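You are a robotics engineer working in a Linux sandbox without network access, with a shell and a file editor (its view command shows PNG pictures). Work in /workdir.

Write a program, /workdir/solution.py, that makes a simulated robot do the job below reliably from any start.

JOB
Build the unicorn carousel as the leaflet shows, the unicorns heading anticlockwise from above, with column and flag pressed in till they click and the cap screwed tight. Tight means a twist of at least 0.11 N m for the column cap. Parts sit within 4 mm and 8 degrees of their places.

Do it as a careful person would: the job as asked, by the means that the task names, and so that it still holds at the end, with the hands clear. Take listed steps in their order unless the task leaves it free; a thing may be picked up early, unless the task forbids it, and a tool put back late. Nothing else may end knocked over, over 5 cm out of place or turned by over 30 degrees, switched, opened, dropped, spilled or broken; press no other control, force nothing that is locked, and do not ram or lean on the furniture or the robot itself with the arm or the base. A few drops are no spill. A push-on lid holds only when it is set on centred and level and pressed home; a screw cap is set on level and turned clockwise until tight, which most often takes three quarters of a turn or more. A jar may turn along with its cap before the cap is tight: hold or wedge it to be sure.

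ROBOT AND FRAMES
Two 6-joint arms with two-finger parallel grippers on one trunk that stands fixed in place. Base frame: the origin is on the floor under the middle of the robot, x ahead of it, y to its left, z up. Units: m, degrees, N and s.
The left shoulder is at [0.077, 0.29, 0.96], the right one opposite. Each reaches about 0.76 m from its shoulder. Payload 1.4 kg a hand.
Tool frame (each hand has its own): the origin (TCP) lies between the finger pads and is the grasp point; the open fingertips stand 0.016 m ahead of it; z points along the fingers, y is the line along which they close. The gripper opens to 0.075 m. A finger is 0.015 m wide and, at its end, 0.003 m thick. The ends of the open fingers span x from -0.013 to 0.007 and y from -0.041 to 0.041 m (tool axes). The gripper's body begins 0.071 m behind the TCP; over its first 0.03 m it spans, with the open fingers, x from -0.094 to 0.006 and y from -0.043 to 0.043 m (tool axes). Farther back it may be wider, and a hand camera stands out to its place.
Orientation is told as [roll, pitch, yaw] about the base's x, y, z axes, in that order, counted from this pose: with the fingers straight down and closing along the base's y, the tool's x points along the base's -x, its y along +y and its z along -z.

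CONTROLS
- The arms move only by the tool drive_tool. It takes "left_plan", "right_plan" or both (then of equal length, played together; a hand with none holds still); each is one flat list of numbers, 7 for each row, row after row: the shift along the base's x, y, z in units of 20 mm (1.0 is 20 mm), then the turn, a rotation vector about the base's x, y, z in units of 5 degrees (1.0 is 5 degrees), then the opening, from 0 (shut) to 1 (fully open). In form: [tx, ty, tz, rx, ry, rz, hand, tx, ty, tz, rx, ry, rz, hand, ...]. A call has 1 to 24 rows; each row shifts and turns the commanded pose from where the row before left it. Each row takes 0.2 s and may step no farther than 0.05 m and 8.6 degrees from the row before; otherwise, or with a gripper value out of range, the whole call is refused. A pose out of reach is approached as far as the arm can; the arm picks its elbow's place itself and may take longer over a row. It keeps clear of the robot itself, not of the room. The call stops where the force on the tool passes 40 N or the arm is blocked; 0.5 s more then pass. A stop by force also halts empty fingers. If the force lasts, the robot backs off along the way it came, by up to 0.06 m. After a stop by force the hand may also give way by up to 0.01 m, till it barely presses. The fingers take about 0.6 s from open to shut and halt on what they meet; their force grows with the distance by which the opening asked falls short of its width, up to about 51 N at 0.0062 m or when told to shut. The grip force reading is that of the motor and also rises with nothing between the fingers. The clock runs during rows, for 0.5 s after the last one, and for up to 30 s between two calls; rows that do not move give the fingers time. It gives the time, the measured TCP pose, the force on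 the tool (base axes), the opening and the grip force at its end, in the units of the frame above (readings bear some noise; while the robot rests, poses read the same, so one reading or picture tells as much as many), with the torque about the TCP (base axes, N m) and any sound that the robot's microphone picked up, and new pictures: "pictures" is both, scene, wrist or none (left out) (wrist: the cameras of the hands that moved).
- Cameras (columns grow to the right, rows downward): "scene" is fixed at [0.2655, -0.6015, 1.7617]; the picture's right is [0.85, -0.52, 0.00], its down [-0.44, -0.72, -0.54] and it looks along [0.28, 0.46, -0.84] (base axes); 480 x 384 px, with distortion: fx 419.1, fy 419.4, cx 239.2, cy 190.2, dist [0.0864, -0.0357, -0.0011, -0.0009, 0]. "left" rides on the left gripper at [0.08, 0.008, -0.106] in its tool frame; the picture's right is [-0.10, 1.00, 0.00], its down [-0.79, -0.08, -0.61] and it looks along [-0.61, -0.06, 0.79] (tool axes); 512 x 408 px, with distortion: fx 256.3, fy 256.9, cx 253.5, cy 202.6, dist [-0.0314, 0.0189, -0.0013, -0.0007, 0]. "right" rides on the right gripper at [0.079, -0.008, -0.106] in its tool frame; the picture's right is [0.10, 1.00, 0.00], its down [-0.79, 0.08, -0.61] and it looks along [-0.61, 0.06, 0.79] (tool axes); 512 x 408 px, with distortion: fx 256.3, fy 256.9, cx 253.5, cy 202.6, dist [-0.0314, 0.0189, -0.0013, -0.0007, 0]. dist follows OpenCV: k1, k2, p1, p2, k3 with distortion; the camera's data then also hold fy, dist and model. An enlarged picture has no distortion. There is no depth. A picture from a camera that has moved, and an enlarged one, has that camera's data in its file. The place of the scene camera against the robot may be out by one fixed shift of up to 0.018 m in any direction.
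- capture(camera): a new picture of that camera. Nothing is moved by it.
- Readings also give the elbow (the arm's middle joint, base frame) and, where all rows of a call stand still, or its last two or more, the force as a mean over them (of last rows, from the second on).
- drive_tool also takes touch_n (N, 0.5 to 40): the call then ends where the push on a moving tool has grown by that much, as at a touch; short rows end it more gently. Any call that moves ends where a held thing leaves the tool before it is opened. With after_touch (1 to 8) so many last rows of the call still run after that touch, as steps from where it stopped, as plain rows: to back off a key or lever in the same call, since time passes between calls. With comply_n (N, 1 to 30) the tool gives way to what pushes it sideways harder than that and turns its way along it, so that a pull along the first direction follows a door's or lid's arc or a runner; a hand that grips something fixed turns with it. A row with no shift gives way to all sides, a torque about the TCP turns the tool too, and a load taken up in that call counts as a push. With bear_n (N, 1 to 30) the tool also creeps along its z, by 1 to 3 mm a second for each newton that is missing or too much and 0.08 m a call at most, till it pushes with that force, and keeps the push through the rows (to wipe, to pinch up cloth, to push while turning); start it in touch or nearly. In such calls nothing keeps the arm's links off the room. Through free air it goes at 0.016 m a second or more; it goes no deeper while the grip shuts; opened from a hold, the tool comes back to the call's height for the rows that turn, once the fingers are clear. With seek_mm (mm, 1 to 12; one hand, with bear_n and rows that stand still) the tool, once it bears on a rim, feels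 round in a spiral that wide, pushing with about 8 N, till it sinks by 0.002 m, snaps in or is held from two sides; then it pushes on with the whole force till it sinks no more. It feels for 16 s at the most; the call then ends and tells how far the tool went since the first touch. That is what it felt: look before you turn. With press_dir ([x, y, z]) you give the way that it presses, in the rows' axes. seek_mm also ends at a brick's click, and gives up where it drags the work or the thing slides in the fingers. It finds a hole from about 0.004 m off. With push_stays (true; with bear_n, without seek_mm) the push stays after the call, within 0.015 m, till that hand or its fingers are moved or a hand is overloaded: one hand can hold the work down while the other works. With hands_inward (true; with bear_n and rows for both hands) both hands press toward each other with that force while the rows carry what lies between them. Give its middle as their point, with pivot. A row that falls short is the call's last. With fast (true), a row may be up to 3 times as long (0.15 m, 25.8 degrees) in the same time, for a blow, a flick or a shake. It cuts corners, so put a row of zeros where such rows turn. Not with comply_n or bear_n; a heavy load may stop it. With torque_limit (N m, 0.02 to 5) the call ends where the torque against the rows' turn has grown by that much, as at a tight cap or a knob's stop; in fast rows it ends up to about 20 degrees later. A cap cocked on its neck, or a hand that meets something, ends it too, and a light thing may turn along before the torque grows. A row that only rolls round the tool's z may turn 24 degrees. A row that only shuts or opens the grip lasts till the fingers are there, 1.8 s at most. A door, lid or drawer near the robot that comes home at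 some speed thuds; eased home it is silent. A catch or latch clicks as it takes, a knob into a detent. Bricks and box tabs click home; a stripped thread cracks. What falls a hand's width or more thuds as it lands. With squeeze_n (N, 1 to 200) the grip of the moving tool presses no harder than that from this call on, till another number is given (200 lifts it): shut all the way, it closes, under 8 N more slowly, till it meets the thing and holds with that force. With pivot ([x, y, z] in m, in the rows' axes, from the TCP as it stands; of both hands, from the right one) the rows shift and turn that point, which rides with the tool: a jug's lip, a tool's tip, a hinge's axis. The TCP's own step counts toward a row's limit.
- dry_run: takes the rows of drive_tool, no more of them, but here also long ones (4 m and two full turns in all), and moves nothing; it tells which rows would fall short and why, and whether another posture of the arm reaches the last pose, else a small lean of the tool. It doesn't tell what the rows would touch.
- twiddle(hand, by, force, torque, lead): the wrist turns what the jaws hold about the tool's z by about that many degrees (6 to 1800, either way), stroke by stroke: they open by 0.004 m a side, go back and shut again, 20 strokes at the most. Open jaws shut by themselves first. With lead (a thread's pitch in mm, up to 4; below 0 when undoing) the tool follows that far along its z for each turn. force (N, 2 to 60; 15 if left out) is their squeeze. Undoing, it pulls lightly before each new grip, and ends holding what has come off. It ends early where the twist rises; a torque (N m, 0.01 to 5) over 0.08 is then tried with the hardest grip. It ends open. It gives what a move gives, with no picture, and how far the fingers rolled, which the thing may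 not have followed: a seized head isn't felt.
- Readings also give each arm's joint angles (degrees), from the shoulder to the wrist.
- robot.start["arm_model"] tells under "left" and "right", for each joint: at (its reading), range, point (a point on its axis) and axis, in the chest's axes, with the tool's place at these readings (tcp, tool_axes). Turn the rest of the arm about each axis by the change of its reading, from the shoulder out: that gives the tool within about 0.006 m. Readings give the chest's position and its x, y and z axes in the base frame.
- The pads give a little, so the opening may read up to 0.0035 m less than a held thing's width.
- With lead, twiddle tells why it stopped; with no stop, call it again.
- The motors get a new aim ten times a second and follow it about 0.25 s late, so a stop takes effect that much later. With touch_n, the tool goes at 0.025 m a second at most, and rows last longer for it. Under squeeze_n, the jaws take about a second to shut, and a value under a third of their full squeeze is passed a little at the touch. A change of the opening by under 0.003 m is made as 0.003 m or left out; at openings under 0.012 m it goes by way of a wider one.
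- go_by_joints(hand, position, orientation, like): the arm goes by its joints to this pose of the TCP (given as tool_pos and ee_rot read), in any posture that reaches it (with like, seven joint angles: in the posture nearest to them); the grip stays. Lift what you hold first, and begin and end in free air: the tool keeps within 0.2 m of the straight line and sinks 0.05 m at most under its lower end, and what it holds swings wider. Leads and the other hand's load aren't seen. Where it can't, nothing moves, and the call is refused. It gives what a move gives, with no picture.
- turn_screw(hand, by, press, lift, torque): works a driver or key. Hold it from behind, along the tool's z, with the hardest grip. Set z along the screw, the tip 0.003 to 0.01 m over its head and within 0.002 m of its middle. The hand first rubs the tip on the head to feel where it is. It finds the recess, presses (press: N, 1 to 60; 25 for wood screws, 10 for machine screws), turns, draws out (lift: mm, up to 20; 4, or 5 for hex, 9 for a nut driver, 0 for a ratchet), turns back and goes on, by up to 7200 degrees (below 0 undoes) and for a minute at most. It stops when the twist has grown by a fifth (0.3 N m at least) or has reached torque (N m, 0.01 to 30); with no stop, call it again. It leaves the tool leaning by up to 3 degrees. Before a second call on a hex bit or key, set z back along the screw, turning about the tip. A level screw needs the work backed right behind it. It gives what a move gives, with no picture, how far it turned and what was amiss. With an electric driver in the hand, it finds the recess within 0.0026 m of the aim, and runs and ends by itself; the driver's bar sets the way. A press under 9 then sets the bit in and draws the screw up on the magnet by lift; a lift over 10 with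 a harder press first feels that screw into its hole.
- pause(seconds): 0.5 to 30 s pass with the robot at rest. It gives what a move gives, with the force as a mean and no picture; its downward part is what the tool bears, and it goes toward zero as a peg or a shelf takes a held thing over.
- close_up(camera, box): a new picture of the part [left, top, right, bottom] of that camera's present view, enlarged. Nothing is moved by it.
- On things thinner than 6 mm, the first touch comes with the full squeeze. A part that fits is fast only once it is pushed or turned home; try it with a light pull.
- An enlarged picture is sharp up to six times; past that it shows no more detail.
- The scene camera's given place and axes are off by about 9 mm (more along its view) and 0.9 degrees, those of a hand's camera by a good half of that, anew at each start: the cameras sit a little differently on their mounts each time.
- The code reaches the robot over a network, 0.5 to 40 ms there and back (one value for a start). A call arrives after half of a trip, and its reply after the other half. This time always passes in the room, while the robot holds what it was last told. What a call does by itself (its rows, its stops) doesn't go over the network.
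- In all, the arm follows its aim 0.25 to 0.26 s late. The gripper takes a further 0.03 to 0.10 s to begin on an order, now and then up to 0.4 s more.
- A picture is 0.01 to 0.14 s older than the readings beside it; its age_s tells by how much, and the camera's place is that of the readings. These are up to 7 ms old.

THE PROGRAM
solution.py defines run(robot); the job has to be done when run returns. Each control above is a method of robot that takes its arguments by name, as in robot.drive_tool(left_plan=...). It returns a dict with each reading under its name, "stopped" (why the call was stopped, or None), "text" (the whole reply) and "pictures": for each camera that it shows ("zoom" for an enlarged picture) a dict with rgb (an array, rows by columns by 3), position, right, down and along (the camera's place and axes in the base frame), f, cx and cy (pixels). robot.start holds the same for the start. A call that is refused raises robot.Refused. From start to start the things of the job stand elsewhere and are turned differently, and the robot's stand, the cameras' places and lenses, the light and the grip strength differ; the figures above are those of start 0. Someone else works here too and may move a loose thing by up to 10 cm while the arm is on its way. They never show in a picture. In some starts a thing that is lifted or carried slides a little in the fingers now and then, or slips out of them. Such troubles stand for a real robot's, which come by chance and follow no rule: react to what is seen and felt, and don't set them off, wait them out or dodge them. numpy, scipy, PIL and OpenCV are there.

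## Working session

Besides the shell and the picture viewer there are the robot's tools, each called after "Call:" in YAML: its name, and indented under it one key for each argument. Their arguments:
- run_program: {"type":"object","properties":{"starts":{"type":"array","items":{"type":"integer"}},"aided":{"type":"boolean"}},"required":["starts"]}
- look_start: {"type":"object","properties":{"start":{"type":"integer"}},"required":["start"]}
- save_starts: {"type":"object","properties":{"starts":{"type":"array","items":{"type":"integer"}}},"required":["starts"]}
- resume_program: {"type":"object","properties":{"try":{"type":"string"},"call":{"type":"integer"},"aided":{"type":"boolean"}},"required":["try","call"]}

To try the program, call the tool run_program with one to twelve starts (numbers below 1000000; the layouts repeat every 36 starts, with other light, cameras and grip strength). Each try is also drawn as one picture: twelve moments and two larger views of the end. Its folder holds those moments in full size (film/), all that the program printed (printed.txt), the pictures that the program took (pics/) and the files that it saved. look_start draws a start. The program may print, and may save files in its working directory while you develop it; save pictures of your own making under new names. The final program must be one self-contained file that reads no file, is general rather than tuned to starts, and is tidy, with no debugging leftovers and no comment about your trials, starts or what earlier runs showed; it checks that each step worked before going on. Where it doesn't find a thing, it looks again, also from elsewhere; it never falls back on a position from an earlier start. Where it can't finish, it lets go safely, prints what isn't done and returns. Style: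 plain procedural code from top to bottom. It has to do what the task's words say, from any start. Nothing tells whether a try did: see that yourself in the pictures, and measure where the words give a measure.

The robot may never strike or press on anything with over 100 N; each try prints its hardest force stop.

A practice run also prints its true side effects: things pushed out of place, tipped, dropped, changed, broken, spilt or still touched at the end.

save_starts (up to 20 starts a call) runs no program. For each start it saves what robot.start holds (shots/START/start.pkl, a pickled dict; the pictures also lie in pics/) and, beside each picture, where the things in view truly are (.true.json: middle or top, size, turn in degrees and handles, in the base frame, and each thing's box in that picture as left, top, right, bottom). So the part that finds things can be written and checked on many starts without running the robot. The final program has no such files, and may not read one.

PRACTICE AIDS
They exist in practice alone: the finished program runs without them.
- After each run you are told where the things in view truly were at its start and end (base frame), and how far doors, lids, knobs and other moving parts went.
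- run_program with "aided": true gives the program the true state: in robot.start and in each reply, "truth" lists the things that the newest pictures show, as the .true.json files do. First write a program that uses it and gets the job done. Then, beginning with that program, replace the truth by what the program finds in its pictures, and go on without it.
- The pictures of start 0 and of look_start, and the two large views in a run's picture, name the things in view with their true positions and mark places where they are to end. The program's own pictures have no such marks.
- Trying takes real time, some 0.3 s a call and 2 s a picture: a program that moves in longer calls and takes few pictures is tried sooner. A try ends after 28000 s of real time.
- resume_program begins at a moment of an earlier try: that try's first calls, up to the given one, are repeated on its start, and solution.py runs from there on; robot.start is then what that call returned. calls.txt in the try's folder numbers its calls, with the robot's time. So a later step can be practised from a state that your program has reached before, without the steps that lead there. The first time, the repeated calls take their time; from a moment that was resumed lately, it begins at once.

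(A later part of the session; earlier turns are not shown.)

```bash
cd /workdir; cat src/70_search.py
```

```text
# ------------------------------------------------------------------------------- finding things

# Ranges of hue and saturation and the least brightness, with the table's grey as 1.
COLOURS = {"purple": (250, 295, 0.33, 1, 0.45), "teal": (140, 185, 0.18, 1, 0.6),
           "blue": (200, 235, 0.4, 1, 0.4), "red": (345, 9, 0.35, 1, 0.5),
           "orange": (9, 29, 0.64, 1, 0.5), "gold": (30, 55, 0.64, 1, 0.4),
           "wood": (22, 50, 0.3, 0.68, 0.7), "pink": (310, 350, 0.25, 0.8, 0.6),
           "white": (0, 359.99, 0, 0.27, 1.25)}


def coloured(picture, colour, lenience=0.0):
    if "hsv" not in picture:
        picture["hsv"] = cv2.split(cv2.cvtColor(picture["smooth"] / picture["arm"]["grey"],
                                                cv2.COLOR_RGB2HSV))
    hue, saturation, value = picture["hsv"]
    first, last, dull, vivid, dark = COLOURS[colour]
    return (((hue - first) % 360 <= (last - first) % 360) & (saturation >= dull - lenience)
            & (saturation <= vivid) & (value > dark - 2.5 * lenience))


def uncovered(picture, things, boards):
    """A mask of the picture that is 0 where the hands or these things are."""
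    mask = np.ones(picture["rgb"].shape[:2], np.uint8)
    hands = moved_balls(inv(picture["pose"]), picture["hands"])
    for (x, y, z, radius) in hands[hands[:, 2] > 0.02]:
        spot = np.array([x, y]) / z * picture["f"] + picture["centre"]
        cv2.circle(mask, np.int32(spot).tolist(), int(1.1 * radius / z * picture["f"]), 0, -1)
    for thing in things:
        for solid in thing["shape"]["solids"][thing["kind"].endswith("board") and not boards:]:
            points = carry(thing["pose"], corners_of(solid))
            if carry(inv(picture["pose"]), points)[:, 2].max() > 0.02:
                hull = cv2.convexHull(np.int32(pixels(picture, points).clip(-9000, 9000)))
                cv2.fillConvexPoly(mask, hull, 0)
    return cv2.erode(mask, np.ones((5, 5)))


def evidence(pictures, thing, decoys=()):
    """For each picture and colour of the thing: 1 where it shows, -1 where not, 0 if in doubt."""
    known = [one for one in all_but(thing) if one["sure"]] + list(decoys)
    maps = []
    for picture in pictures:
        free = uncovered(picture, known, thing["kind"] == "board")
        blur = max(1, MM * picture["scale"])
        maps.append([])
        for colour, _ in thing["shape"]["paint"]:
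            value = np.maximum(2.0 * coloured(picture, colour), coloured(picture, "white")) - 1
            value = cv2.dilate(np.float32(value), np.ones((2 * round(blur) + 1,) * 2)) * free
            maps[-1].append(np.pad(cv2.GaussianBlur(value, (0, 0), 1.3 * blur), 1))
    return maps


def support(pictures, maps, shape, poses):
    """For each pose and picture, how well the colours agree, from -1 to 1."""
    def values(picture, image, points):
        return sample(image, pixels(picture, carry(poses, points)) + 1)

    scores = []
    for picture, images in zip(pictures, maps):
        means = [values(picture, image, points).mean(1)
                 for image, (_, points) in zip(images, shape["paint"])]
        scores.append(0.5 * means[0] + 0.5 * np.mean(means, axis=0))
        if "surround" in shape:
            scores[-1] -= values(picture, images[0], shape["surround"] * MM).clip(0).mean(1)
    return np.array(scores).T


def resting(shape, rest, rows):
    """Poses on the table. Rows are x, y, lift, yaw and two tilts."""
    x, y, lift, yaw, roll, pitch = rows.T
    poses = (shift(x, y) @ turn(X, roll) @ turn(Y, pitch) @ turn(Z, yaw) @ turn(X, rest * DEG)
             @ shift(*-shape["paint"][0][1].mean(0)))
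    poses[:, 2, 3] += TABLE + abs(lift) - carry(poses, shape["corners"])[..., 2].min(1)
    return poses


def search(thing, pictures, maps):
    """The poses, one for each way of lying, that fit the colours best; the best comes first."""
    shape, found = thing["shape"], []
    height = TABLE + min(shape["middle"][2], 0.02)
    seeds = np.vstack([on_level(picture, np.argwhere(images[0] > 0.2)[:, ::-1] - 1, height)
                       for picture, images in zip(pictures, maps)])
    low, high = WORLD["middle"] + shape.get("area", ((-0.3, -0.7), (0.45, 0.7)))
    seeds = seeds[((seeds[:, :2] > low) & (seeds[:, :2] < high)).all(1)]
    if not len(seeds):
        return []
    _, first = np.unique(np.round(seeds / (shape["radius"] / 8)), axis=0, return_index=True)
    free = np.array([1, 1, 0, 1, 0, 0] if shape.get("level") else [1] * 6)
    spread = np.r_[[0.3 * shape["radius"]] * 2, 4 * MM, 0.7, [min(0.12, 0.004 / shape["radius"])] * 2]
    for rest in shape["rests"]:
        rows = RANDOM.normal(0, spread * [1, 1, 1, 10, 0.5, 0.5], (3000, 6)) * free
        rows[:, :2] += seeds[RANDOM.choice(first, 3000), :2]
        for step in 0.72 ** np.arange(9):
            rows[:, :2] = rows[:, :2].clip(low, high)
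            poses = resting(shape, rest, rows)
            scores = support(pictures, maps, shape, poses).clip(-0.4).sum(1)
            scores -= 0.05 * norm(rows[:, [2, 4, 5]] / [0.01, 0.2, 0.2], axis=1) ** 2
            best = np.argsort(-scores)[:int(60 * step) + 5]
            steps = RANDOM.normal(0, step * spread, (400, 6)) * RANDOM.integers(0, 2, (400, 6))
            rows = np.r_[rows[best], rows[RANDOM.choice(best, 400)] + steps * free]
        found.append((scores[best[0]], poses[best[0]]))
    thing["scores"] = sorted([score for score, _ in found])[::-1]  #D
    return [pose for _, pose in sorted(found, key=lambda pair: -pair[0])]


def variants(thing, pose):
    """The pose turned in the ways that the thing's colours cannot tell apart."""
    centre = shift(*carry(pose, thing["shape"]["paint"][0][1].mean(0)))
    return [centre @ turn(Z, yaw * DEG) @ inv(centre) @ pose
            for yaw in thing["shape"].get("yaws", [0])]


def refine(thing, pictures, guesses, doubt=4 * MM, spread=(15, 10)):
    """Fit the outline from each guess and keep the best; gives the share of it that fits."""
    if thing["shape"].get("level"):
        spread = (20, 20, 1), (0.3, 0.3, 10)
    cameras, best = [picture["pose"] for picture in pictures], (-1, thing["pose"])
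    for guess in guesses:
        thing["pose"] = guess
        fit(pictures, [([thing], doubt)],
            [near(thing, *spread)] + [near(picture, 0.8, 0.15) for picture in pictures])
        best = max(best, (share_of([thing]), thing["pose"]), key=lambda pair: pair[0])
        for picture, camera in zip(pictures, cameras):
            picture["pose"] = camera
    thing["pose"] = best[1]
    return best[0]


def ground_under(points):
    """The height of the table, the board or the carousel's top below each point."""
    heights = np.full(np.shape(points)[:-1], TABLE)
    for board in things_of("pole board", "unicorn board"):
        heights[(abs(carry(inv(board["pose"]), points)[..., :2]) < [0.139, 0.134]).all(-1)] += BOARD * MM
    for thing in things_of("base") + [deck for deck in things_of("deck") if deck["placed"]]:
        solid = thing["shape"]["solids"][0]
        over = norm((points - thing["pose"][:3, 3])[..., :2], axis=-1) < solid[6]
        heights[over] = thing["pose"][2, 3] + 2 * solid[5]
    return heights


def lay_down(thing, pictures):
    """Move a loose thing along the line of sight till it rests on the table or on a board."""
    corners = carry(thing["pose"], thing["shape"]["corners"])
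    gap = (corners[:, 2] - ground_under(corners + 4 * MM * unit(middle_of(thing) - corners))).min()
    if gap < -4 * MM:
        gap = corners[:, 2].min() - ground_under(middle_of(thing)[None])[0]
    flat = abs(wrapped(lean(thing["pose"]), 90 * DEG)) < 3 * DEG or thing["kind"] == "flag"
    if -8 * MM < gap < (5 * MM if flat else 0):
        sight = sum(unit(picture["pose"][:3, 3] - middle_of(thing)) for picture in pictures)
        step = sight / max(sight[2], 0.5 * norm(sight))
        thing["pose"] = shift(-gap * step[0], -gap * step[1], -gap) @ thing["pose"]
    say("gap", mm(gap))  #D


def colour_share(pictures, thing):
    """Of a thing's coloured points that nothing else hides, the share that shows its colour."""
    others, hits = [one for one in all_but(thing) if one["sure"]], [0]
    for picture, (colour, local) in itertools.product(pictures, thing["shape"]["paint"]):
        points, eye = carry(thing["pose"], local), picture["pose"][:3, 3]
        seen = ~hidden_by_balls(picture["hands"], points, eye) & ~hidden_by_things(others, points, eye)
        shown = sample(np.float32(coloured(picture, colour, 0.1)), pixels(picture, points)[None])
        hits.extend(shown[0, seen])
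    return np.mean(hits)


def recognise(thing, pictures):
    """Find a thing's exact pose in close pictures; tells whether it is there."""
    maps, before = evidence(pictures, thing), thing["pose"]
    share = refine(thing, pictures, [before]) if thing["sure"] else 0
    for _ in range(2):
        if share < 0.72:
            guesses = [variant for pose in search(thing, pictures, maps)
                       for variant in variants(thing, pose)]
            share = refine(thing, pictures, guesses + [thing["pose"]])
    colours = support(pictures, maps, thing["shape"], thing["pose"][None]).mean()
    say("recognise", thing["kind"], f"share {share:.2f} colours {colours:.2f}", mm(middle_of(thing)), f"lean {lean(thing['pose']) / DEG:.1f} moved {norm(difference(thing['pose'], before)[:3]) / MM:.1f}")  #D
    thing["sure"] = share > 0.5 and colours > 0.1
    if thing["sure"]:
        lay_down(thing, pictures)
    else:
        thing["pose"] = before
    return thing["sure"]


def nearer_arm(point):
    return min(WORLD["arms"], key=lambda arm: norm(arm["stand"][:3, 3] - point))


def views_of(thing, margin=0.015):
    """Pictures of a thing from two sides."""
    centre, radius = middle_of(thing), thing["shape"]["radius"]
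    arm = min(WORLD["arms"], key=lambda arm: bool(arm["held"]) + norm(arm["stand"][:3, 3] - centre))
    park(other(arm))
    _DBG["tag"] = (thing["kind"], _DBG["calls"], thing["pose"].copy())  #D
    corners = thing["shape"]["corners"]
    points = centre + 0.8 * (carry(thing["pose"], RANDOM.choice(corners, 24)) - centre)
    postures = viewpoints(arm, centre, radius + margin, (0.17 + radius, 0.36 + radius), (25, 85))
    return [snap(arm, centre, radius + margin)
            for _ in tour(arm, postures, points, all_but(thing), 2, 0.3 + radius)]


def survey(arms, xs, ys, count):
    """Pictures of a part of the table; each arm takes those of its own side."""
    pictures = []
    _DBG["tag"] = None  #D
    for arm in arms:
        park(other(arm))
        points = lattice(xs, ys, [TABLE + 0.01])
        points = points[(points[:, 1] * arm["sign"] > -0.1) | (len(arms) == 1)]
        postures = viewpoints(arm, points, 0.1, (0.3, 0.5), (35, 90))
        pictures += [snap(arm) for _ in tour(arm, postures, points, WORLD["things"], count, 0.42)]
    return pictures


def survey_table():
    x, y = WORLD["middle"]
    return survey(WORLD["arms"], x + np.arange(-0.2, 0.32, 0.05), y + np.arange(-0.56, 0.55, 0.05), 7)


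def spot(thing, pictures):
    """Look closely at the likeliest places of a thing in these pictures, till it is found."""
    decoys = []
    for _ in range(3):
        for pose in search(thing, pictures, evidence(pictures, thing, decoys))[:1]:
            thing.update(pose=pose, sure=False)
            if recognise(thing, views_of(thing)):
                return True
            decoys.append(dict(thing))
    return False


def locate(thing):
    """Make sure of where a loose thing is: where it was, else near by, else anywhere."""
    if recognise(thing, views_of(thing)):
        return
    centre, offsets = middle_of(thing), np.arange(-0.15, 0.16, 0.05)
    if not (spot(thing, survey([nearer_arm(centre)], centre[0] + offsets, centre[1] + offsets, 3))
            or spot(thing, survey_table())):
        raise Trouble(f"the {thing['kind']} is not to be found")


def best_pictures(pictures, thing, count=5):
    return sorted(pictures, key=lambda picture: -len(drawn(picture, thing)[0]))[:count]


def find_large(kind, pictures):
    """Something large enough to be fitted in the survey's pictures, with more of them if need be."""
    thing = new_thing(kind, np.eye(4))
    for needed in (0.7, 0.65, 0.6, 0.55, 0.5):
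        for pose in search(thing, pictures, evidence(pictures, thing)):
            thing["pose"] = pose
            share = refine(thing, best_pictures(pictures, thing), variants(thing, pose), 0.012)
            say(kind, f"{share:.2f}", mm(middle_of(thing)))  #D
            if share > needed:
                thing["sure"] = True
                return
            if needed < 0.68:
                pictures += views_of(thing)
    raise Trouble(f"the {kind} is not to be found")


def find_small(kind, pictures):
    thing = new_thing(kind, np.eye(4))
    for _ in range(2):
        if spot(thing, pictures):
            return
        pictures += survey_table()
    raise Trouble(f"the {kind} is not to be found")


def stock_boards(pictures):
    """Tell the two boards apart and put in the poles and unicorns that stand on them."""
    shape = SHAPES["unicorn board"]
    maps = evidence(pictures, {"kind": "unicorn board", "shape": shape})
    stable = max(things_of("board"), key=lambda board: support(
        pictures, maps, shape, board["pose"] @ turn(Z, np.arange(4) * 90 * DEG)).sum(1).max())
    for board in things_of("board"):
        board["kind"] = "unicorn board" if board is stable else "pole board"
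        board["shape"] = SHAPES[board["kind"]]
        options = board["pose"] @ turn(Z, np.arange(4) * 90 * DEG)
        if board is stable:
            options = [options[support(pictures, maps, shape, options).sum(1).argmax()]]
        share = refine(board, best_pictures(pictures, board), options, 0.006)
        say(board["kind"], f"{share:.2f}", dg(bearing(board["pose"][:3, 0])))  #D
    rack, stable = things_of("pole board")[0]["pose"], things_of("unicorn board")[0]["pose"]
    poses = np.array([stable @ shift(x * MM, y * MM, BOARD * MM) @ turn(Z, np.pi)
                      for x, y in UNICORN_PEGS])
    probe = {"kind": "purple unicorn", "shape": SHAPES["purple unicorn"]}
    purple = support(pictures, evidence(pictures, probe), probe["shape"], poses).sum(1)
    say("purple", purple)  #D
    for pose, score in zip(poses, purple):
        kind = "purple unicorn" if score > np.median(purple) else "white unicorn"
        new_thing(kind, pose)["sure"] = True
    for x, y in RACK_HOLES:
        new_thing("pole", rack @ shift(x * MM, y * MM, BOARD * MM))["sure"] = True


def find_base():
    """Find the base by its colour and calibrate the arms on it."""
    for arm in WORLD["arms"]:
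        park(arm)
    base = new_thing("base", np.eye(4))
    points = lattice(np.arange(0.3, 0.7, 0.06), np.arange(-0.18, 0.2, 0.06), [TABLE])
    for arm in WORLD["arms"] * 2:
        park(other(arm))
        postures = viewpoints(arm, points.mean(0), 0.13, (0.36, 0.5), (50, 90))
        pictures = [snap(arm) for _ in tour(arm, postures, points, WORLD["things"], 2, 0.42)]
        for pose in search(base, pictures, evidence(pictures, base)):
            base["pose"] = pose
            things_of("walls")[0]["pose"] = shift(*pose[:2, 3], TABLE)
            if calibrate(base):
                base.update(sure=True, home=base["pose"])
                WORLD["middle"] = base["pose"][:2, 3]
                return
    raise Trouble("the base is not to be found")


def take_stock():
    """Find everything on the table, keeping high above it until it is known."""
    new_thing("stand", np.eye(4))
    new_thing("walls", shift(0.45, 0.1, TABLE))
    unknown = new_thing("unknown", np.eye(4))
    find_base()
    pictures = survey_table()
    WORLD["tiles"] = pictures  #D
    find_large("leaflet", pictures)
    for kind in ("deck", "canopy", "column"):
        find_small(kind, pictures)
    find_large("board", pictures)
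    find_large("board", pictures)
    stock_boards(pictures)
    for kind in ["disc", "cap", "crown", "flag"] + ["long straw", "short straw"] * 2:
        find_small(kind, pictures)
    WORLD["things"] = all_but(unknown)
```

```bash
cd /workdir; cat src/75_plans.py; ls dev runs | tail -120 | tr '\n' ' '
```

```text
# ------------------------------------------------------------------------------ planning grasps

LIFT = 0.045


def grasps(kind, count):
    """Random poses of the hand in a part's frame, and a cost for how little of it the pads hold."""
    _, low, high, _, *sides = HOLDS[kind]
    around = RANDOM.choice(sides[0], count) if sides else RANDOM.uniform(0, 360, count)
    poses = (shift(z=RANDOM.uniform(low, high, count) * MM)
             @ hand_pose(around * DEG, RANDOM.uniform(-180, 180, count) * DEG)
             @ shift(RANDOM.uniform(-3, 8, count) * MM, 0, RANDOM.triangular(-13, -13, 6, count) * MM))
    axis = lattice([0], [0], np.linspace(low, high, 25)) * MM
    x, _, z = np.moveaxis(carry(inv(poses), axis) / MM, -1, 0)
    held = ((x < 6) & (z < 15) & (z > -12) & (x > z - 19) & (x > -16)).mean(1) * (high - low)
    return poses, 3 * np.maximum(1 - held / min(high - low, 16), 0) ** 2 + 9 * (held < 4)


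def upward(arm, tools, heights):
    """The postures for each tool pose, raised by each of the heights."""
    return solve_joints(arm["root"], shift(z=np.asarray(heights)) @ tools[:, None])


def awkwardness(joints):
    """A cost for joints near their ends and for a stretched elbow, which is hard to steer."""
    spare = leeway(joints)
    return np.where(spare > 0, np.exp(-abs(spare) / (6 * DEG))
                    + np.exp((48 * DEG - joints[..., 2]) / (14 * DEG)), np.inf)


def strain(arm, tools, rise):
    """A quick cost for tool poses that are reached from above: joint ranges, slope and table."""
    corners = [(7, 0, 16), (-4, 0, 16), (-92, 0, -60), (-44, 0, -190), (87, 0, -115)]
    heights = carry(tools, np.array(corners) * MM)[..., 2] - TABLE
    good = (heights > np.array([0, 0, 15, 35, 28]) * MM).all(1) & (abs(tools[:, 2, 1]) < 0.45)
    costs = np.full(len(tools), np.inf)
    costs[good] = awkwardness(upward(arm, tools[good], (0, rise))).max(1) + 4 * tools[good, 2, 1] ** 2
    return costs


def crowding(arm, joints, opening, obstacles):
    """A cost for coming near things; the fingertips may come very near to what things lie on."""
    spheres = arm_balls(arm, joints, opening)
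    spheres[..., 2 * len(FINGER):, 3] += 3 * MM
    flat = [thing for thing in obstacles if thing["kind"].endswith("board")]
    others = [thing for thing in obstacles if not thing["kind"].endswith("board")]
    below, beside = gaps(spheres, flat), gaps(spheres, others, 0)
    cost = np.exp(-abs(below) / MM) + 2 * np.exp(-abs(beside) / (2.5 * MM))
    return np.where((below > 0) & (beside > 0) & (own_gap(arm, joints) > 0.01), cost, np.inf)


def cheapest(costs, count):
    order = np.argsort(costs)[:count]
    return order[np.isfinite(costs[order])]


def way_out(arm, tool, opening, obstacles):
    """The tool pose to which the open hand best draws back from a grasp, or None.

    There the jaws have nothing between them any more.
    """
    share = np.array([0, 0.35, 0.65, 1])[:, None]
    steps = unit(share * UP - (1 - share) * tool[:3, 2])[:, None] * np.arange(11)[:, None] * 0.008
    poses = shift(*np.moveaxis(steps, -1, 0)) @ tool
    joints = solve_joints(arm["root"], poses)
    free, shut = [gaps(arm_balls(arm, np.nan_to_num(joints), width), obstacles) for width in (opening, 0)]
    good = np.cumprod((leeway(joints) > -2 * DEG) & (free > np.minimum(free[:, :1], 2 * MM) - MM), 1)
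    clear = np.where(good, np.minimum(free, shut), -1)
    scores = np.minimum(clear, 0.016) - 0.0002 * abs(np.arange(11) - 5)
    scores += 0.5 * np.minimum(free[:, 1:4], 6 * MM).mean(1, keepdims=True)
    best = np.unravel_index(scores.argmax(), scores.shape)
    return poses[best] if clear[best] > 5 * MM else None


def poor_sight(kind, holds):
    """A cost for grasps with which the hand's camera hardly sees the part's mouth or its pole."""
    mount, part = WORLD["arms"][0]["mount"], {"shape": SHAPES[kind], "pose": np.eye(4)}
    cameras, mouth = holds @ mount, FITS[kind].mouth * MM * UP
    _, y, z = carry(inv(cameras), mouth).T
    costs = np.clip(np.arctan2(abs(y), z) / (10 * DEG) - 2.6, 0, 2)
    if kind in STRAWS + UNICORNS:
        points = mouth - np.arange(0.01, 0.1, 0.01)[:, None] * UP
        hand = moved_balls(inv(mount), hand_balls(HOLDS[kind][0] * MM)[:IN_VIEW])
        hidden = hidden_by_solids([part], points, cameras[:, :3, 3])
        for column, local in zip(hidden.T, np.swapaxes(carry(inv(cameras), points), 0, 1)):
            column |= hidden_by_balls(hand, local, np.zeros(3))
            column |= (abs(local[:, :2]) > [0.95, 0.75] * local[:, 2:]).any(1)
        costs += 3 * hidden.mean(1) ** 3
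    return costs


def fitting_grasps(kind, count=3000):
    """Grasps in which the hand meets the part only with its pads."""
    if "grasps" not in SHAPES[kind]:
        poses, costs = grasps(kind, 4 * count)
        keep = cheapest(costs + RANDOM.uniform(0, 1.5, len(costs)), 2 * count)
        free = gaps(moved_balls(poses[keep], hand_balls((HOLDS[kind][0] + 8) * MM)),
                    [{"shape": SHAPES[kind], "pose": np.eye(4)}], -1)
        good = free > 0.5 * MM
        poses, costs = poses[keep[good]], costs[keep[good]] + np.exp(-free[good] / MM)
        SHAPES[kind]["grasps"] = poses, costs + (poor_sight(kind, poses) if kind in FITS else 0)
    poses, costs = SHAPES[kind]["grasps"]
    if kind == "flag" or "unicorn" in kind:
        return poses, costs
    chosen = RANDOM.integers(0, len(poses), 8 * count)
    return turn(Z, RANDOM.uniform(0, 360, len(chosen)) * DEG) @ poses[chosen], costs[chosen]


def ways_to_take(arm, thing):
    """Grasps by which this arm can lift a part: poses in its frame, openings and costs."""
    holds, costs = fitting_grasps(thing["kind"], 12000 if thing["kind"] == "flag" else 3000)
    tools = thing["pose"] @ holds
    costs = costs + strain(arm, tools, LIFT)
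    keep = cheapest(costs + RANDOM.uniform(0, 2, len(costs)), 900)
    spare = RANDOM.choice([3 * MM, 5 * MM, 8 * MM, 8 * MM], len(keep))
    openings = np.minimum(HOLDS[thing["kind"]][0] * MM + 2 * spare, JAW)
    costs = costs[keep] + 1.5 * np.exp(-spare / (3 * MM))
    joints = upward(arm, tools[keep], (0, 0.02, LIFT))
    for level in range(3):
        good = np.isfinite(costs)
        costs[good] += crowding(arm, joints[good, level], openings[good], all_but(thing)) / (1 + level)
    best = cheapest(costs, 500)
    return holds[keep[best]], openings[best], costs[best]


def ways_to_put(arm, kind, holds, costs, goal, obstacles, count=20):
    """Of these grasps and the goal's poses, the pairs that let a part be set down from above.

    Gives the grasp's and the pose's number and the cost; best first.
    """
    if not len(holds) or not len(goal["poses"]):
        return []
    pairs = np.unique(RANDOM.integers(0, [len(holds), len(goal["poses"])], (20000, 2)), axis=0)
    tools = goal["poses"][pairs[:, 1]] @ holds[pairs[:, 0]]
    costs = costs[pairs[:, 0]] + goal["costs"][pairs[:, 1]] + 2 * strain(arm, tools, goal["rise"])
    keep = cheapest(costs + RANDOM.uniform(0, 1, len(costs)), 600)
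    joints = upward(arm, tools[keep], np.linspace(0, goal["rise"], int(goal["rise"] / 0.015) + 2))
    opening, costs = (HOLDS[kind][0] + 6) * MM, costs[keep]
    if goal.get("push"):
        give = give_for(arm, joints[:, 0], np.zeros(3), -goal["push"] * UP)
        costs = costs + norm(give, axis=1) / (10 * DEG) + awkwardness(joints[:, 0] + 0.7 * give)
    crowds = crowding(arm, joints[:, 0], opening, obstacles)
    good = cheapest(costs + crowds, 120)
    costs = costs[good] + np.max([crowds[good]] + [
        crowding(arm, joints[good, level], opening, obstacles)
        for level in range(1, joints.shape[1])], axis=0)
    return [(*pairs[keep[good[i]]], costs[i]) for i in cheapest(costs, count)]


def goal_for(job):
    """The poses in which a part may be let go, and from how high it comes."""
    way = FITS[job["kind"]]
    yaws = np.zeros(1) if "unicorn" in job["kind"] else np.arange(0, 360, 3.0)
    place = (job["carrier"]["pose"] @ inv(job["carrier"]["lean"]) @ job["seat"]
             @ shift(z=(way.released - way.seated) * MM))
    return {"poses": place @ turn(Z, yaws * DEG), "costs": 0 * yaws, "push": 20 * (job["kind"] in CLICKING),
            "rise": (way.clear - way.released + 14) * MM}


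def plan_transfer(thing, goal):
    """The best way to take a part and to set it down at the goal, or None."""
    plans, poses = [], [thing["pose"]]
    if thing["kind"] in REVERSIBLE and lean(thing["pose"]) > 45 * DEG:
        poses.append(thing["pose"] @ shift(z=thing["shape"]["height"]) @ turn(X, np.pi))
    for arm, thing["pose"] in itertools.product(WORLD["arms"], poses):
        holds, openings, costs = ways_to_take(arm, thing)
        for i, j, cost in ways_to_put(arm, thing["kind"], holds, costs, goal, all_but(thing)):
            if way_out(arm, thing["pose"] @ holds[i], openings[i], WORLD["things"]) is not None:
                plans.append({"arm": arm, "source": thing["pose"], "hold": holds[i], "cost": cost,
                              "opening": openings[i], "target": goal["poses"][j]})
                break
    plan = min(plans, key=lambda plan: plan["cost"], default=None)
    thing["pose"] = plan["source"] if plan else poses[0]
    if plan: say("plan", thing["kind"], plan["arm"]["side"], f"{plan['cost']:.1f}")  #D
    return plan


def free_places(thing, count=1500):
    """Random poses in which a part would rest between or on the boards, clear of everything."""
    shape = thing["shape"]
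    boards = np.array([board["pose"][:2, 3] for board in things_of("pole board", "unicorn board")])
    low, high = np.array([boards[:, 0].mean() - 0.14, boards[:, 1].min() - 0.1]), boards.max(0) + 0.1
    spin = RANDOM.uniform(0, 360, count) * (thing["kind"] != "flag" and "unicorn" not in thing["kind"])
    poses = (shift(*RANDOM.uniform(low, high, (count, 2)).T) @ turn(Z, RANDOM.uniform(0, 7, count))
             @ turn(X, RANDOM.choice(shape["rests"][:2], count) * DEG) @ turn(Z, spin * DEG)
             @ shift(*-shape["middle"]))
    corners = carry(poses, shape["corners"])
    ground = ground_under(corners + 0.012 * unit(corners - corners.mean(1, keepdims=True)))
    poses[:, 2, 3] += ground.max(1) - corners[..., 2].min(1) + MM
    good = (np.ptp(ground, axis=1) == 0) & (corners[..., 0].min(1) > low[0] - 0.02)
    raised = moved_balls(shift(z=0.012) @ poses, shape["balls"])
    flat = [one for one in all_but(thing) if one["kind"].endswith("board")]
    good &= gaps(raised, flat) > 0.008
    return poses[good & (gaps(raised, all_but(thing, *flat), 0) > 0.025)]


def anywhere(places):
    return {"poses": places, "costs": np.zeros(len(places)), "rise": LIFT}


def stopover(thing, goal):
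    """As a goal, the places on the table from which a part could best be taken to its goal."""
    places = free_places(thing)
    totals = np.full(len(places), 6.0)
    holds, costs = fitting_grasps(thing["kind"])
    for arm in WORLD["arms"]:
        for i, _, cost in ways_to_put(arm, thing["kind"], holds, costs, goal, all_but(thing), 120):
            totals = np.minimum(totals, cost + strain(arm, places @ holds[i], LIFT))
    return {"poses": places, "costs": totals, "rise": LIFT}


def pushes(thing, count=4000):
    """Random ways of the fingertips that push a part to a freer place, and their costs."""
    spheres = moved_balls(thing["pose"], thing["shape"]["balls"])
    aims, ways = RANDOM.choice(spheres, count), turn(Z, RANDOM.uniform(0, 7, count))[:, :3, 0]
    lengths = np.linspace(-aims[:, 3] - RANDOM.uniform(0.008, 0.02, count),
                          RANDOM.uniform(0.01, 0.04, count), 5).T
    tips = aims[:, None, :3] + ways[:, None] * lengths[..., None]
    tips[..., 2] = ground_under(tips).max(1, keepdims=True) + MM
    ends = shift(*(ways * (lengths[:, -1:] + aims[:, 3:])).T) @ thing["pose"]
    corners = carry(ends, thing["shape"]["corners"])
    ground = ground_under(corners + 0.015 * unit(corners - corners.mean(1, keepdims=True)))
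    spheres = moved_balls(shift(z=2 * MM) @ ends, thing["shape"]["balls"])
    loose = [one for one in all_but(thing) if not one["kind"].endswith("board")]
    costs = (3 * (np.ptp(ground, axis=1) > 0) + 5 * np.exp(-gaps(spheres, loose, 0) / 0.015)
             + 8 * norm(ends[:, :2, 3] - [0.42, 0.3 * np.sign(aims[0, 1])], axis=1)
             + 40 * norm(np.cross(ways, aims[:, :3] - middle_of(thing)), axis=1))
    costs[(gaps(spheres, all_but(thing), 0) < -MM) | (tips[:, 0, 2] > aims[:, 2] - MM)] = np.inf
    return tips, costs


def plan_shove(thing, count=4000):
    """An arm and the tool poses between which its shut fingers push a part."""
    tips, worth = pushes(thing)
    good, best = cheapest(worth + RANDOM.uniform(0, 3, len(worth)), 150), (np.inf, None, None)
    for arm in WORLD["arms"] if len(good) else ():
        heading = bearing(middle_of(thing) - arm["root"][:3, 3]) + RANDOM.uniform(-60, 60, count) * DEG
        hands = (hand_pose(heading, RANDOM.uniform(0, 60, count) * DEG)
                 @ turn(Z, RANDOM.uniform(-100, 100, count) * DEG) @ shift(-2 * MM, 0, -14 * MM))
        hands[:, 2, 3] -= (carry(hands, FINGER[:, :3])[..., 2] - FINGER[:, 3]).min(1)
        costs = strain(arm, shift(*tips[good, 2].mean(0) + 2 * MM * UP) @ hands, LIFT)
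        pairs = RANDOM.choice(good, 1200), RANDOM.choice(np.argsort(costs)[:60], 1200)
        tools = shift(*np.moveaxis(tips[pairs[0]], -1, 0)) @ hands[pairs[1], None]
        joints = solve_joints(arm["root"], tools)
        costs = worth[pairs[0]] + costs[pairs[1]] + awkwardness(joints).max(1)
        for k in range(5):
            keep = np.isfinite(costs)
            costs[keep] += 0.4 * crowding(arm, joints[keep, k], 0.0, all_but(*[thing][:k]))
        for i in cheapest(costs, 10):
            if costs[i] < best[0] and all(way_out(arm, tool, 0.0, all_but(thing)) is not None
                                          for tool in tools[i, ::4]):
                best = (costs[i], arm, tools[i, ::4])
    if best[1] is None:
        raise Trouble(f"the {thing['kind']} cannot be taken or pushed")
    say("shove", best[1]["side"], f"{best[0]:.1f}", mm(best[2][:, :3, 3]).ravel(), best[2][0, :3, 2])  #D
    return best[1:]
dev: __pycache__ cal.pkl cal1.py cal2.py cal3.py cal4.py debug.py ed.py f1.py f2.py f3.py f4.py fit.py fits.py kin.py lib.py log.txt meas.py o1.py o2.py o3.py o4.py o5.py old_join.py pfit.py plot.py rect.py show.py sv.py t_cal.py t_common.py t_leaf.py t_parts.py t_survey.py t_x.py t_y.py  runs: 002_start0 003_start0 004_start0 005_start3 005_start4 006_start4 007_start3 007_start4 008_start0 009_start1 010_start0 011_start0 012_start0 013_start3 014_start0 014_start3 015_start0 015_start3 016_start0 016_start3 017_start1 017_start2 018_start0 018_start3 019_start0 019_start3 019_start4 019_start5 020_start4 021_start5 022_start5 023_start5 024_start5 025_start5 026_start5 027_start5 028_start5 029_start5 030_start5 031_start5 032_start5 033_start5 034_start5 035_start5 036_start5 037_start5 038_start5 039_start5 040_start5 041_start5 042_start5 043_start5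 044_start5 045_start5 046_start5 047_start5 048_start5 049_start5 050_start5 051_start5 052_start5 053_start5 054_start0 054_start3 055_start0 056_start0 057_start0 058_start0 058_start1 058_start2 058_start3 
```

```bash
cd /workdir; cat lg; ./lg 058_start0 'axle' 230 905 1400 | head -70
```

```text
#!/bin/bash
# lg runprefix [grep -v pattern] [width] [first call] [last call]
cd /workdir; d=$(ls -d runs/${1}* | tail -1); awk -F'[[|]' -v a=${4:-0} -v b=${5:-99999} '$2>=a && $2<=b' $d/log.txt | grep -v "${2:-^$}" | cut -c1-${3:-200}
[906|1726] look cap [0.92 0.96] [130  47] [ 0. -0. -0.][0.03 0.06 0.  ]
[906|1726] seat 0 [-0.19  0.29 -0.41]
[910|1730] look cap [0.83 0.85] [139 114] [0.6 0.1 0.5][ 0.07  0.3  -0.63]
[910|1730] ON share 0.81 colours 0.97 of 0.97 [0.6 0.1 0.5][ 0.07  0.3  -0.63]
[910|1730] saved w17
[910|1730] saved s10
[910|1730] screwing right 3.6 19 70.0
[922|1760] cap at 155.8 [  0.6   2.4 204.8]
[960|1806] twists [ 91 105  90  60 114  62  97  80  61  49 110  83 109 122 110 117 121 140] 43.1
[963|1812] cap at 155.9 [  1.1   1.5 204.9]
[1013|1873] twists [ 22  43  31  53   8  46  31  32  55  61  -4  25  37 -13  -5  37  27  17] 31.4
[1017|1881] cap at 155.0 [  3.    2.1 204. ]
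[1038|1911] twists [ 18  10 -11  35  -4  20  10  -8  10  39   4  11   2   1   9   8  26 -23] 31.4
[1042|1919] cap at 154.5 [  3.    0.8 203.6]
[1072|1959] twists [ 11  12  41  27  32  19   6   8  34  21 -49  22   7 -19  41 -32  39   2] 31.4
[1076|1967] cap at 153.4 [  4.4  -0.  202.4]
[1106|2007] twists [ 25  22   8  17  21  28   8  11  44  37  25  11 -17  -3  13   9  -2 -17] 31.4
[1110|2015] MISHAP the carousel is not as it was
[1121|2044] screwing right 3.6 19 70.0
[1134|2077] cap at 153.6 [  1.1   3.  202.6]
[1172|2124] twists [108 109 119  97  93 107 118  75  72  56  84 106  99  99 120 134 138 145] 43.4
[1175|2131] cap at 153.2 [  1.2   3.5 202.3]
[1204|2169] twists [ 24  43  14  34  30  -3  17  42  42  38  12 -20  23  24  -6   7 -30 -21] 31.4
[1208|2177] cap at 152.5 [  3.8   2.  201.6]
[1234|2212] twists [  5  18  36   5  31  10 -36   9 -12  20  36  -3  23   6  28 -17   4  10] 31.4
[1238|2220] MISHAP the carousel is not as it was
[1249|2250] screwing right 3.8 19 60.0
[1262|2283] cap at 151.0 [ -0.5   4.7 200.1]
[1301|2332] twists [109 111  78 103  76  75  84  82  97  67  77 105  87 113  69 134 129 147] 44.5
[1304|2338] cap at 150.5 [  0.3   3.8 199.5]
[1358|2402] twists [ 31  22  32  50  51  55  45  43  24  40  43  20  14  24 108  65  99  94] 31.4
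[1362|2410] cap at 149.7 [  3.9   3.9 198.7]
[1381|2434] twists [128 157 204] 31.4
[1386|2442] saved s11
[1386|2442] PUT crown real 2462
[1386|2442] plan crown left 1.3
[1391|2455] gap -0.5
[1391|2455] take crown left share 0.80 colours 0.96 [-1.  -1.1  0.1][-0.03 -0.7  -1.95]
[1393|2461]   width 40.0 6.8 [-0.6  0.8 -1.5][ 0.15 -0.22 -0.27]
[1397|2473] watch seen 0.75 0.97 across 1.00 [-151.4 -234.9  126.3]
[1397|2473] left [-30.69  38.69  70.51  11.8    2.47  -1.37]
[1399|2473] look crown [0.73 0.71] [150 107] [0.1 0.6 0.3][ 4.1  -2.93  1.37]
[1399|2473] aim 0 [ -3.3  -4.4 -20.2][-2.62  1.74 -0.04]
```

```bash
cd /workdir; ./lg 058_start3 'xxxx' 260 1148 1500 | head -60; cat build.py; cat dev/ed.py
```

```text
[1150|2139]   axle 0.75 0.76 [263 228] base [-0.1  0.4  0.8][-0.05 -0.02  0.  ] cam [0.1 1.1 1.5][-0.29  0.01  0.09]
[1150|2139] look cap [0.9  0.88] [136 128] [-0.6 -0.   0.2][-0.25 -0.04  0.86]
[1150|2139] ON share 0.86 colours 0.97 of 0.97 [-0.6 -0.   0.2][-0.25 -0.04  0.86]
[1150|2139] saved w17
[1150|2139] saved s10
[1150|2139] screwing left 3.2 25 60.0
[1164|2175]   axle 0.72 0.72 [342] base [-0.6  0.4  0.2][-0.08 -0.02 -0.  ] cam [0. 0. 0.][0. 0. 0.]
[1164|2175] cap at 155.2 [ -0.    1.5 204.3]
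[1215|2237] twists [104 111  82  98 119  94 118 112  79  98  87  47  63 104 105  75 115 109 110 107 116  94  90 103] 43.6
[1218|2246]   axle 0.73 0.73 [351] base [-0.6  0.4  0. ][-0.15 -0.04  0.  ] cam [0. 0. 0.][0. 0. 0.]
[1218|2246] cap at 155.4 [ -0.2   3.2 204.4]
[1245|2284] twists [ -3 -33  -2  -4 -23  -5  30   4  46 -29 -14  35  12   9 -10  30 -11  36  -1  -5  20  40  13  13] 31.6
[1249|2293]   axle 0.72 0.72 [338] base [-0.8  0.5  0.1][-0.16 -0.05 -0.  ] cam [0. 0. 0.][0. 0. 0.]
[1249|2293] cap at 154.4 [ -0.3   3.2 203.4]
[1280|2335] twists [ 12  10  41 -14  19  -4 -16 -25 -21  46  -1  49  32  10 -11  14 -16 -18 -31   6 -16  10 -10   7] 31.2
[1284|2345]   axle 0.74 0.74 [333] base [-0.4  0.5 -0.2][-0.1 -0.   0. ] cam [0. 0. 0.][0. 0. 0.]
[1284|2345] cap at 153.3 [  0.4   1.8 202.4]
[1316|2389] twists [-32  11 -20  29 -44   2 -22   4  11  16  38  33   4   9  11  10  -3  19  19 -20  17  -8  11  -3] 31.4
[1320|2398]   axle 0.71 0.71 [343] base [ 0.   0.8 -0.4][-0.11  0.03 -0.  ] cam [0. 0. 0.][0. 0. 0.]
[1320|2398] cap at 152.3 [  0.7   1.6 201.3]
[1342|2428] EVENT left ['heard: pop', 'stopped in row 4 (right hand): the held thing left the tool; the commanded pose is now the measured one']
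[1342|2428] MISHAP the left arm was stopped
[1354|2458]   axle 0.85 0.80 [469 555] base [2.2 3.5 1.8][-0.18  0.08  0.  ] cam [-0.  -0.4 -0.2][-0.05 -0.09 -0.07]
[1354|2458] screwing left 3.4 25 60.0
[1367|2494]   axle 0.67 0.67 [353] base [0.2 0.4 1.2][0.05 0.15 0.  ] cam [0. 0. 0.][0. 0. 0.]
[1367|2494]   axle 0.64 0.64 [357] base [0.1 0.7 1.2][0.07 0.13 0.  ] cam [0. 0. 0.][0. 0. 0.]
[1367|2494]   axle 0.68 0.68 [352] base [0.6 0.8 1.3][0.08 0.13 0.  ] cam [0. 0. 0.][0. 0. 0.]
[1367|2494] cap at 151.5 [  2.9  -1.9 200.7]
[1417|2554] twists [100  82 118  83  91 118  96  90  78  98  90  65  74 110 100 112  75  66 111  98 118  62 114  66] 43.6
[1420|2562]   axle 0.71 0.71 [344] base [-0.4 -0.3  1.2][ 0.1   0.06 -0.  ] cam [0. 0. 0.][0. 0. 0.]
[1420|2562] cap at 151.5 [  1.7  -2.  200.6]
[1455|2608] twists [ 15  15  14  19  -1 -22  41  -7   3  -7 -45  18  -7 -20   4   9   5   8 -16 -24 -57  21 -54  25] 31.6
[1459|2617]   axle 0.66 0.66 [335] base [-0.2  0.1  1.1][ 0.06  0.06 -0.  ] cam [0. 0. 0.][0. 0. 0.]
[1459|2617]   axle 0.67 0.67 [335] base [-0.5  0.1  1.1][ 0.06  0.08 -0.  ] cam [0. 0. 0.][0. 0. 0.]
[1459|2617] cap at 151.1 [  1.6  -1.4 200.2]
[1489|2657] twists [-39  22 -46  -6   7 -12 -12  20 -12  22  27 -12 -37 -27  -9 -39  23   6 -50   1 -32   2  -7  13] 31.6
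[1493|2667]   axle 0.65 0.65 [342] base [-0.2 -0.1  1.1][0.07 0.05 0.  ] cam [0. 0. 0.][0. 0. 0.]
[1493|2667]   axle 0.65 0.65 [341] base [-0.6 -0.3  1. ][0.06 0.07 0.  ] cam [0. 0. 0.][0. 0. 0.]
[1493|2667]   axle 0.68 0.68 [345] base [-0.9 -0.3  0.9][0.06 0.05 0.  ] cam [0. 0. 0.][0. 0. 0.]
[1493|2667] cap at 150.8 [  1.3  -1.4 199.9]
#!/usr/bin/env python3
import sys,glob,re
arg=sys.argv[1] if len(sys.argv)>1 else ''
parts=[open(f).read().rstrip('\n') for f in sorted(glob.glob('/workdir/src/[0-9]*.py'))]
text='\n\n\n'.join(parts)+'\n'
if arg=='final':
    text=''.join(l for l in text.splitlines(True) if not l.rstrip().endswith('#D'))
else:
    text+='\n'+open('/workdir/dev/debug.py').read()
    open('/workdir/dev/lib.py','w').write(text)
    if arg=='lib': sys.exit()
    if arg: text+='\n'+open(arg).read()
compile(text,'solution.py','exec')
open('/workdir/solution.py','w').write(text)
import re
def sub(path, old, new, count=1):
    s=open(path).read()
    assert old in s, (path, old[:60])
    open(path,'w').write(s.replace(old,new,count))
def func(path, name, new):
    """replace a whole top-level function"""
    s=open(path).read()
    m=re.search(r'^def '+name+r'\(.*?(?=^\S|\Z)', s[:], re.S|re.M) 
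    i=s.index('def '+name+'(') if s.startswith('def '+name+'(') else s.index('\ndef '+name+'(')+1
    m=re.search(r'\n\n\n(?=\S)', s[i:])
    j=i+m.start() if m else len(s.rstrip('\n'))
    if new.strip(): s=s[:i]+new.strip('\n')+s[j:]
    else: s=s[:i].rstrip('\n')+s[j:]
    open(path,'w').write(s)
```

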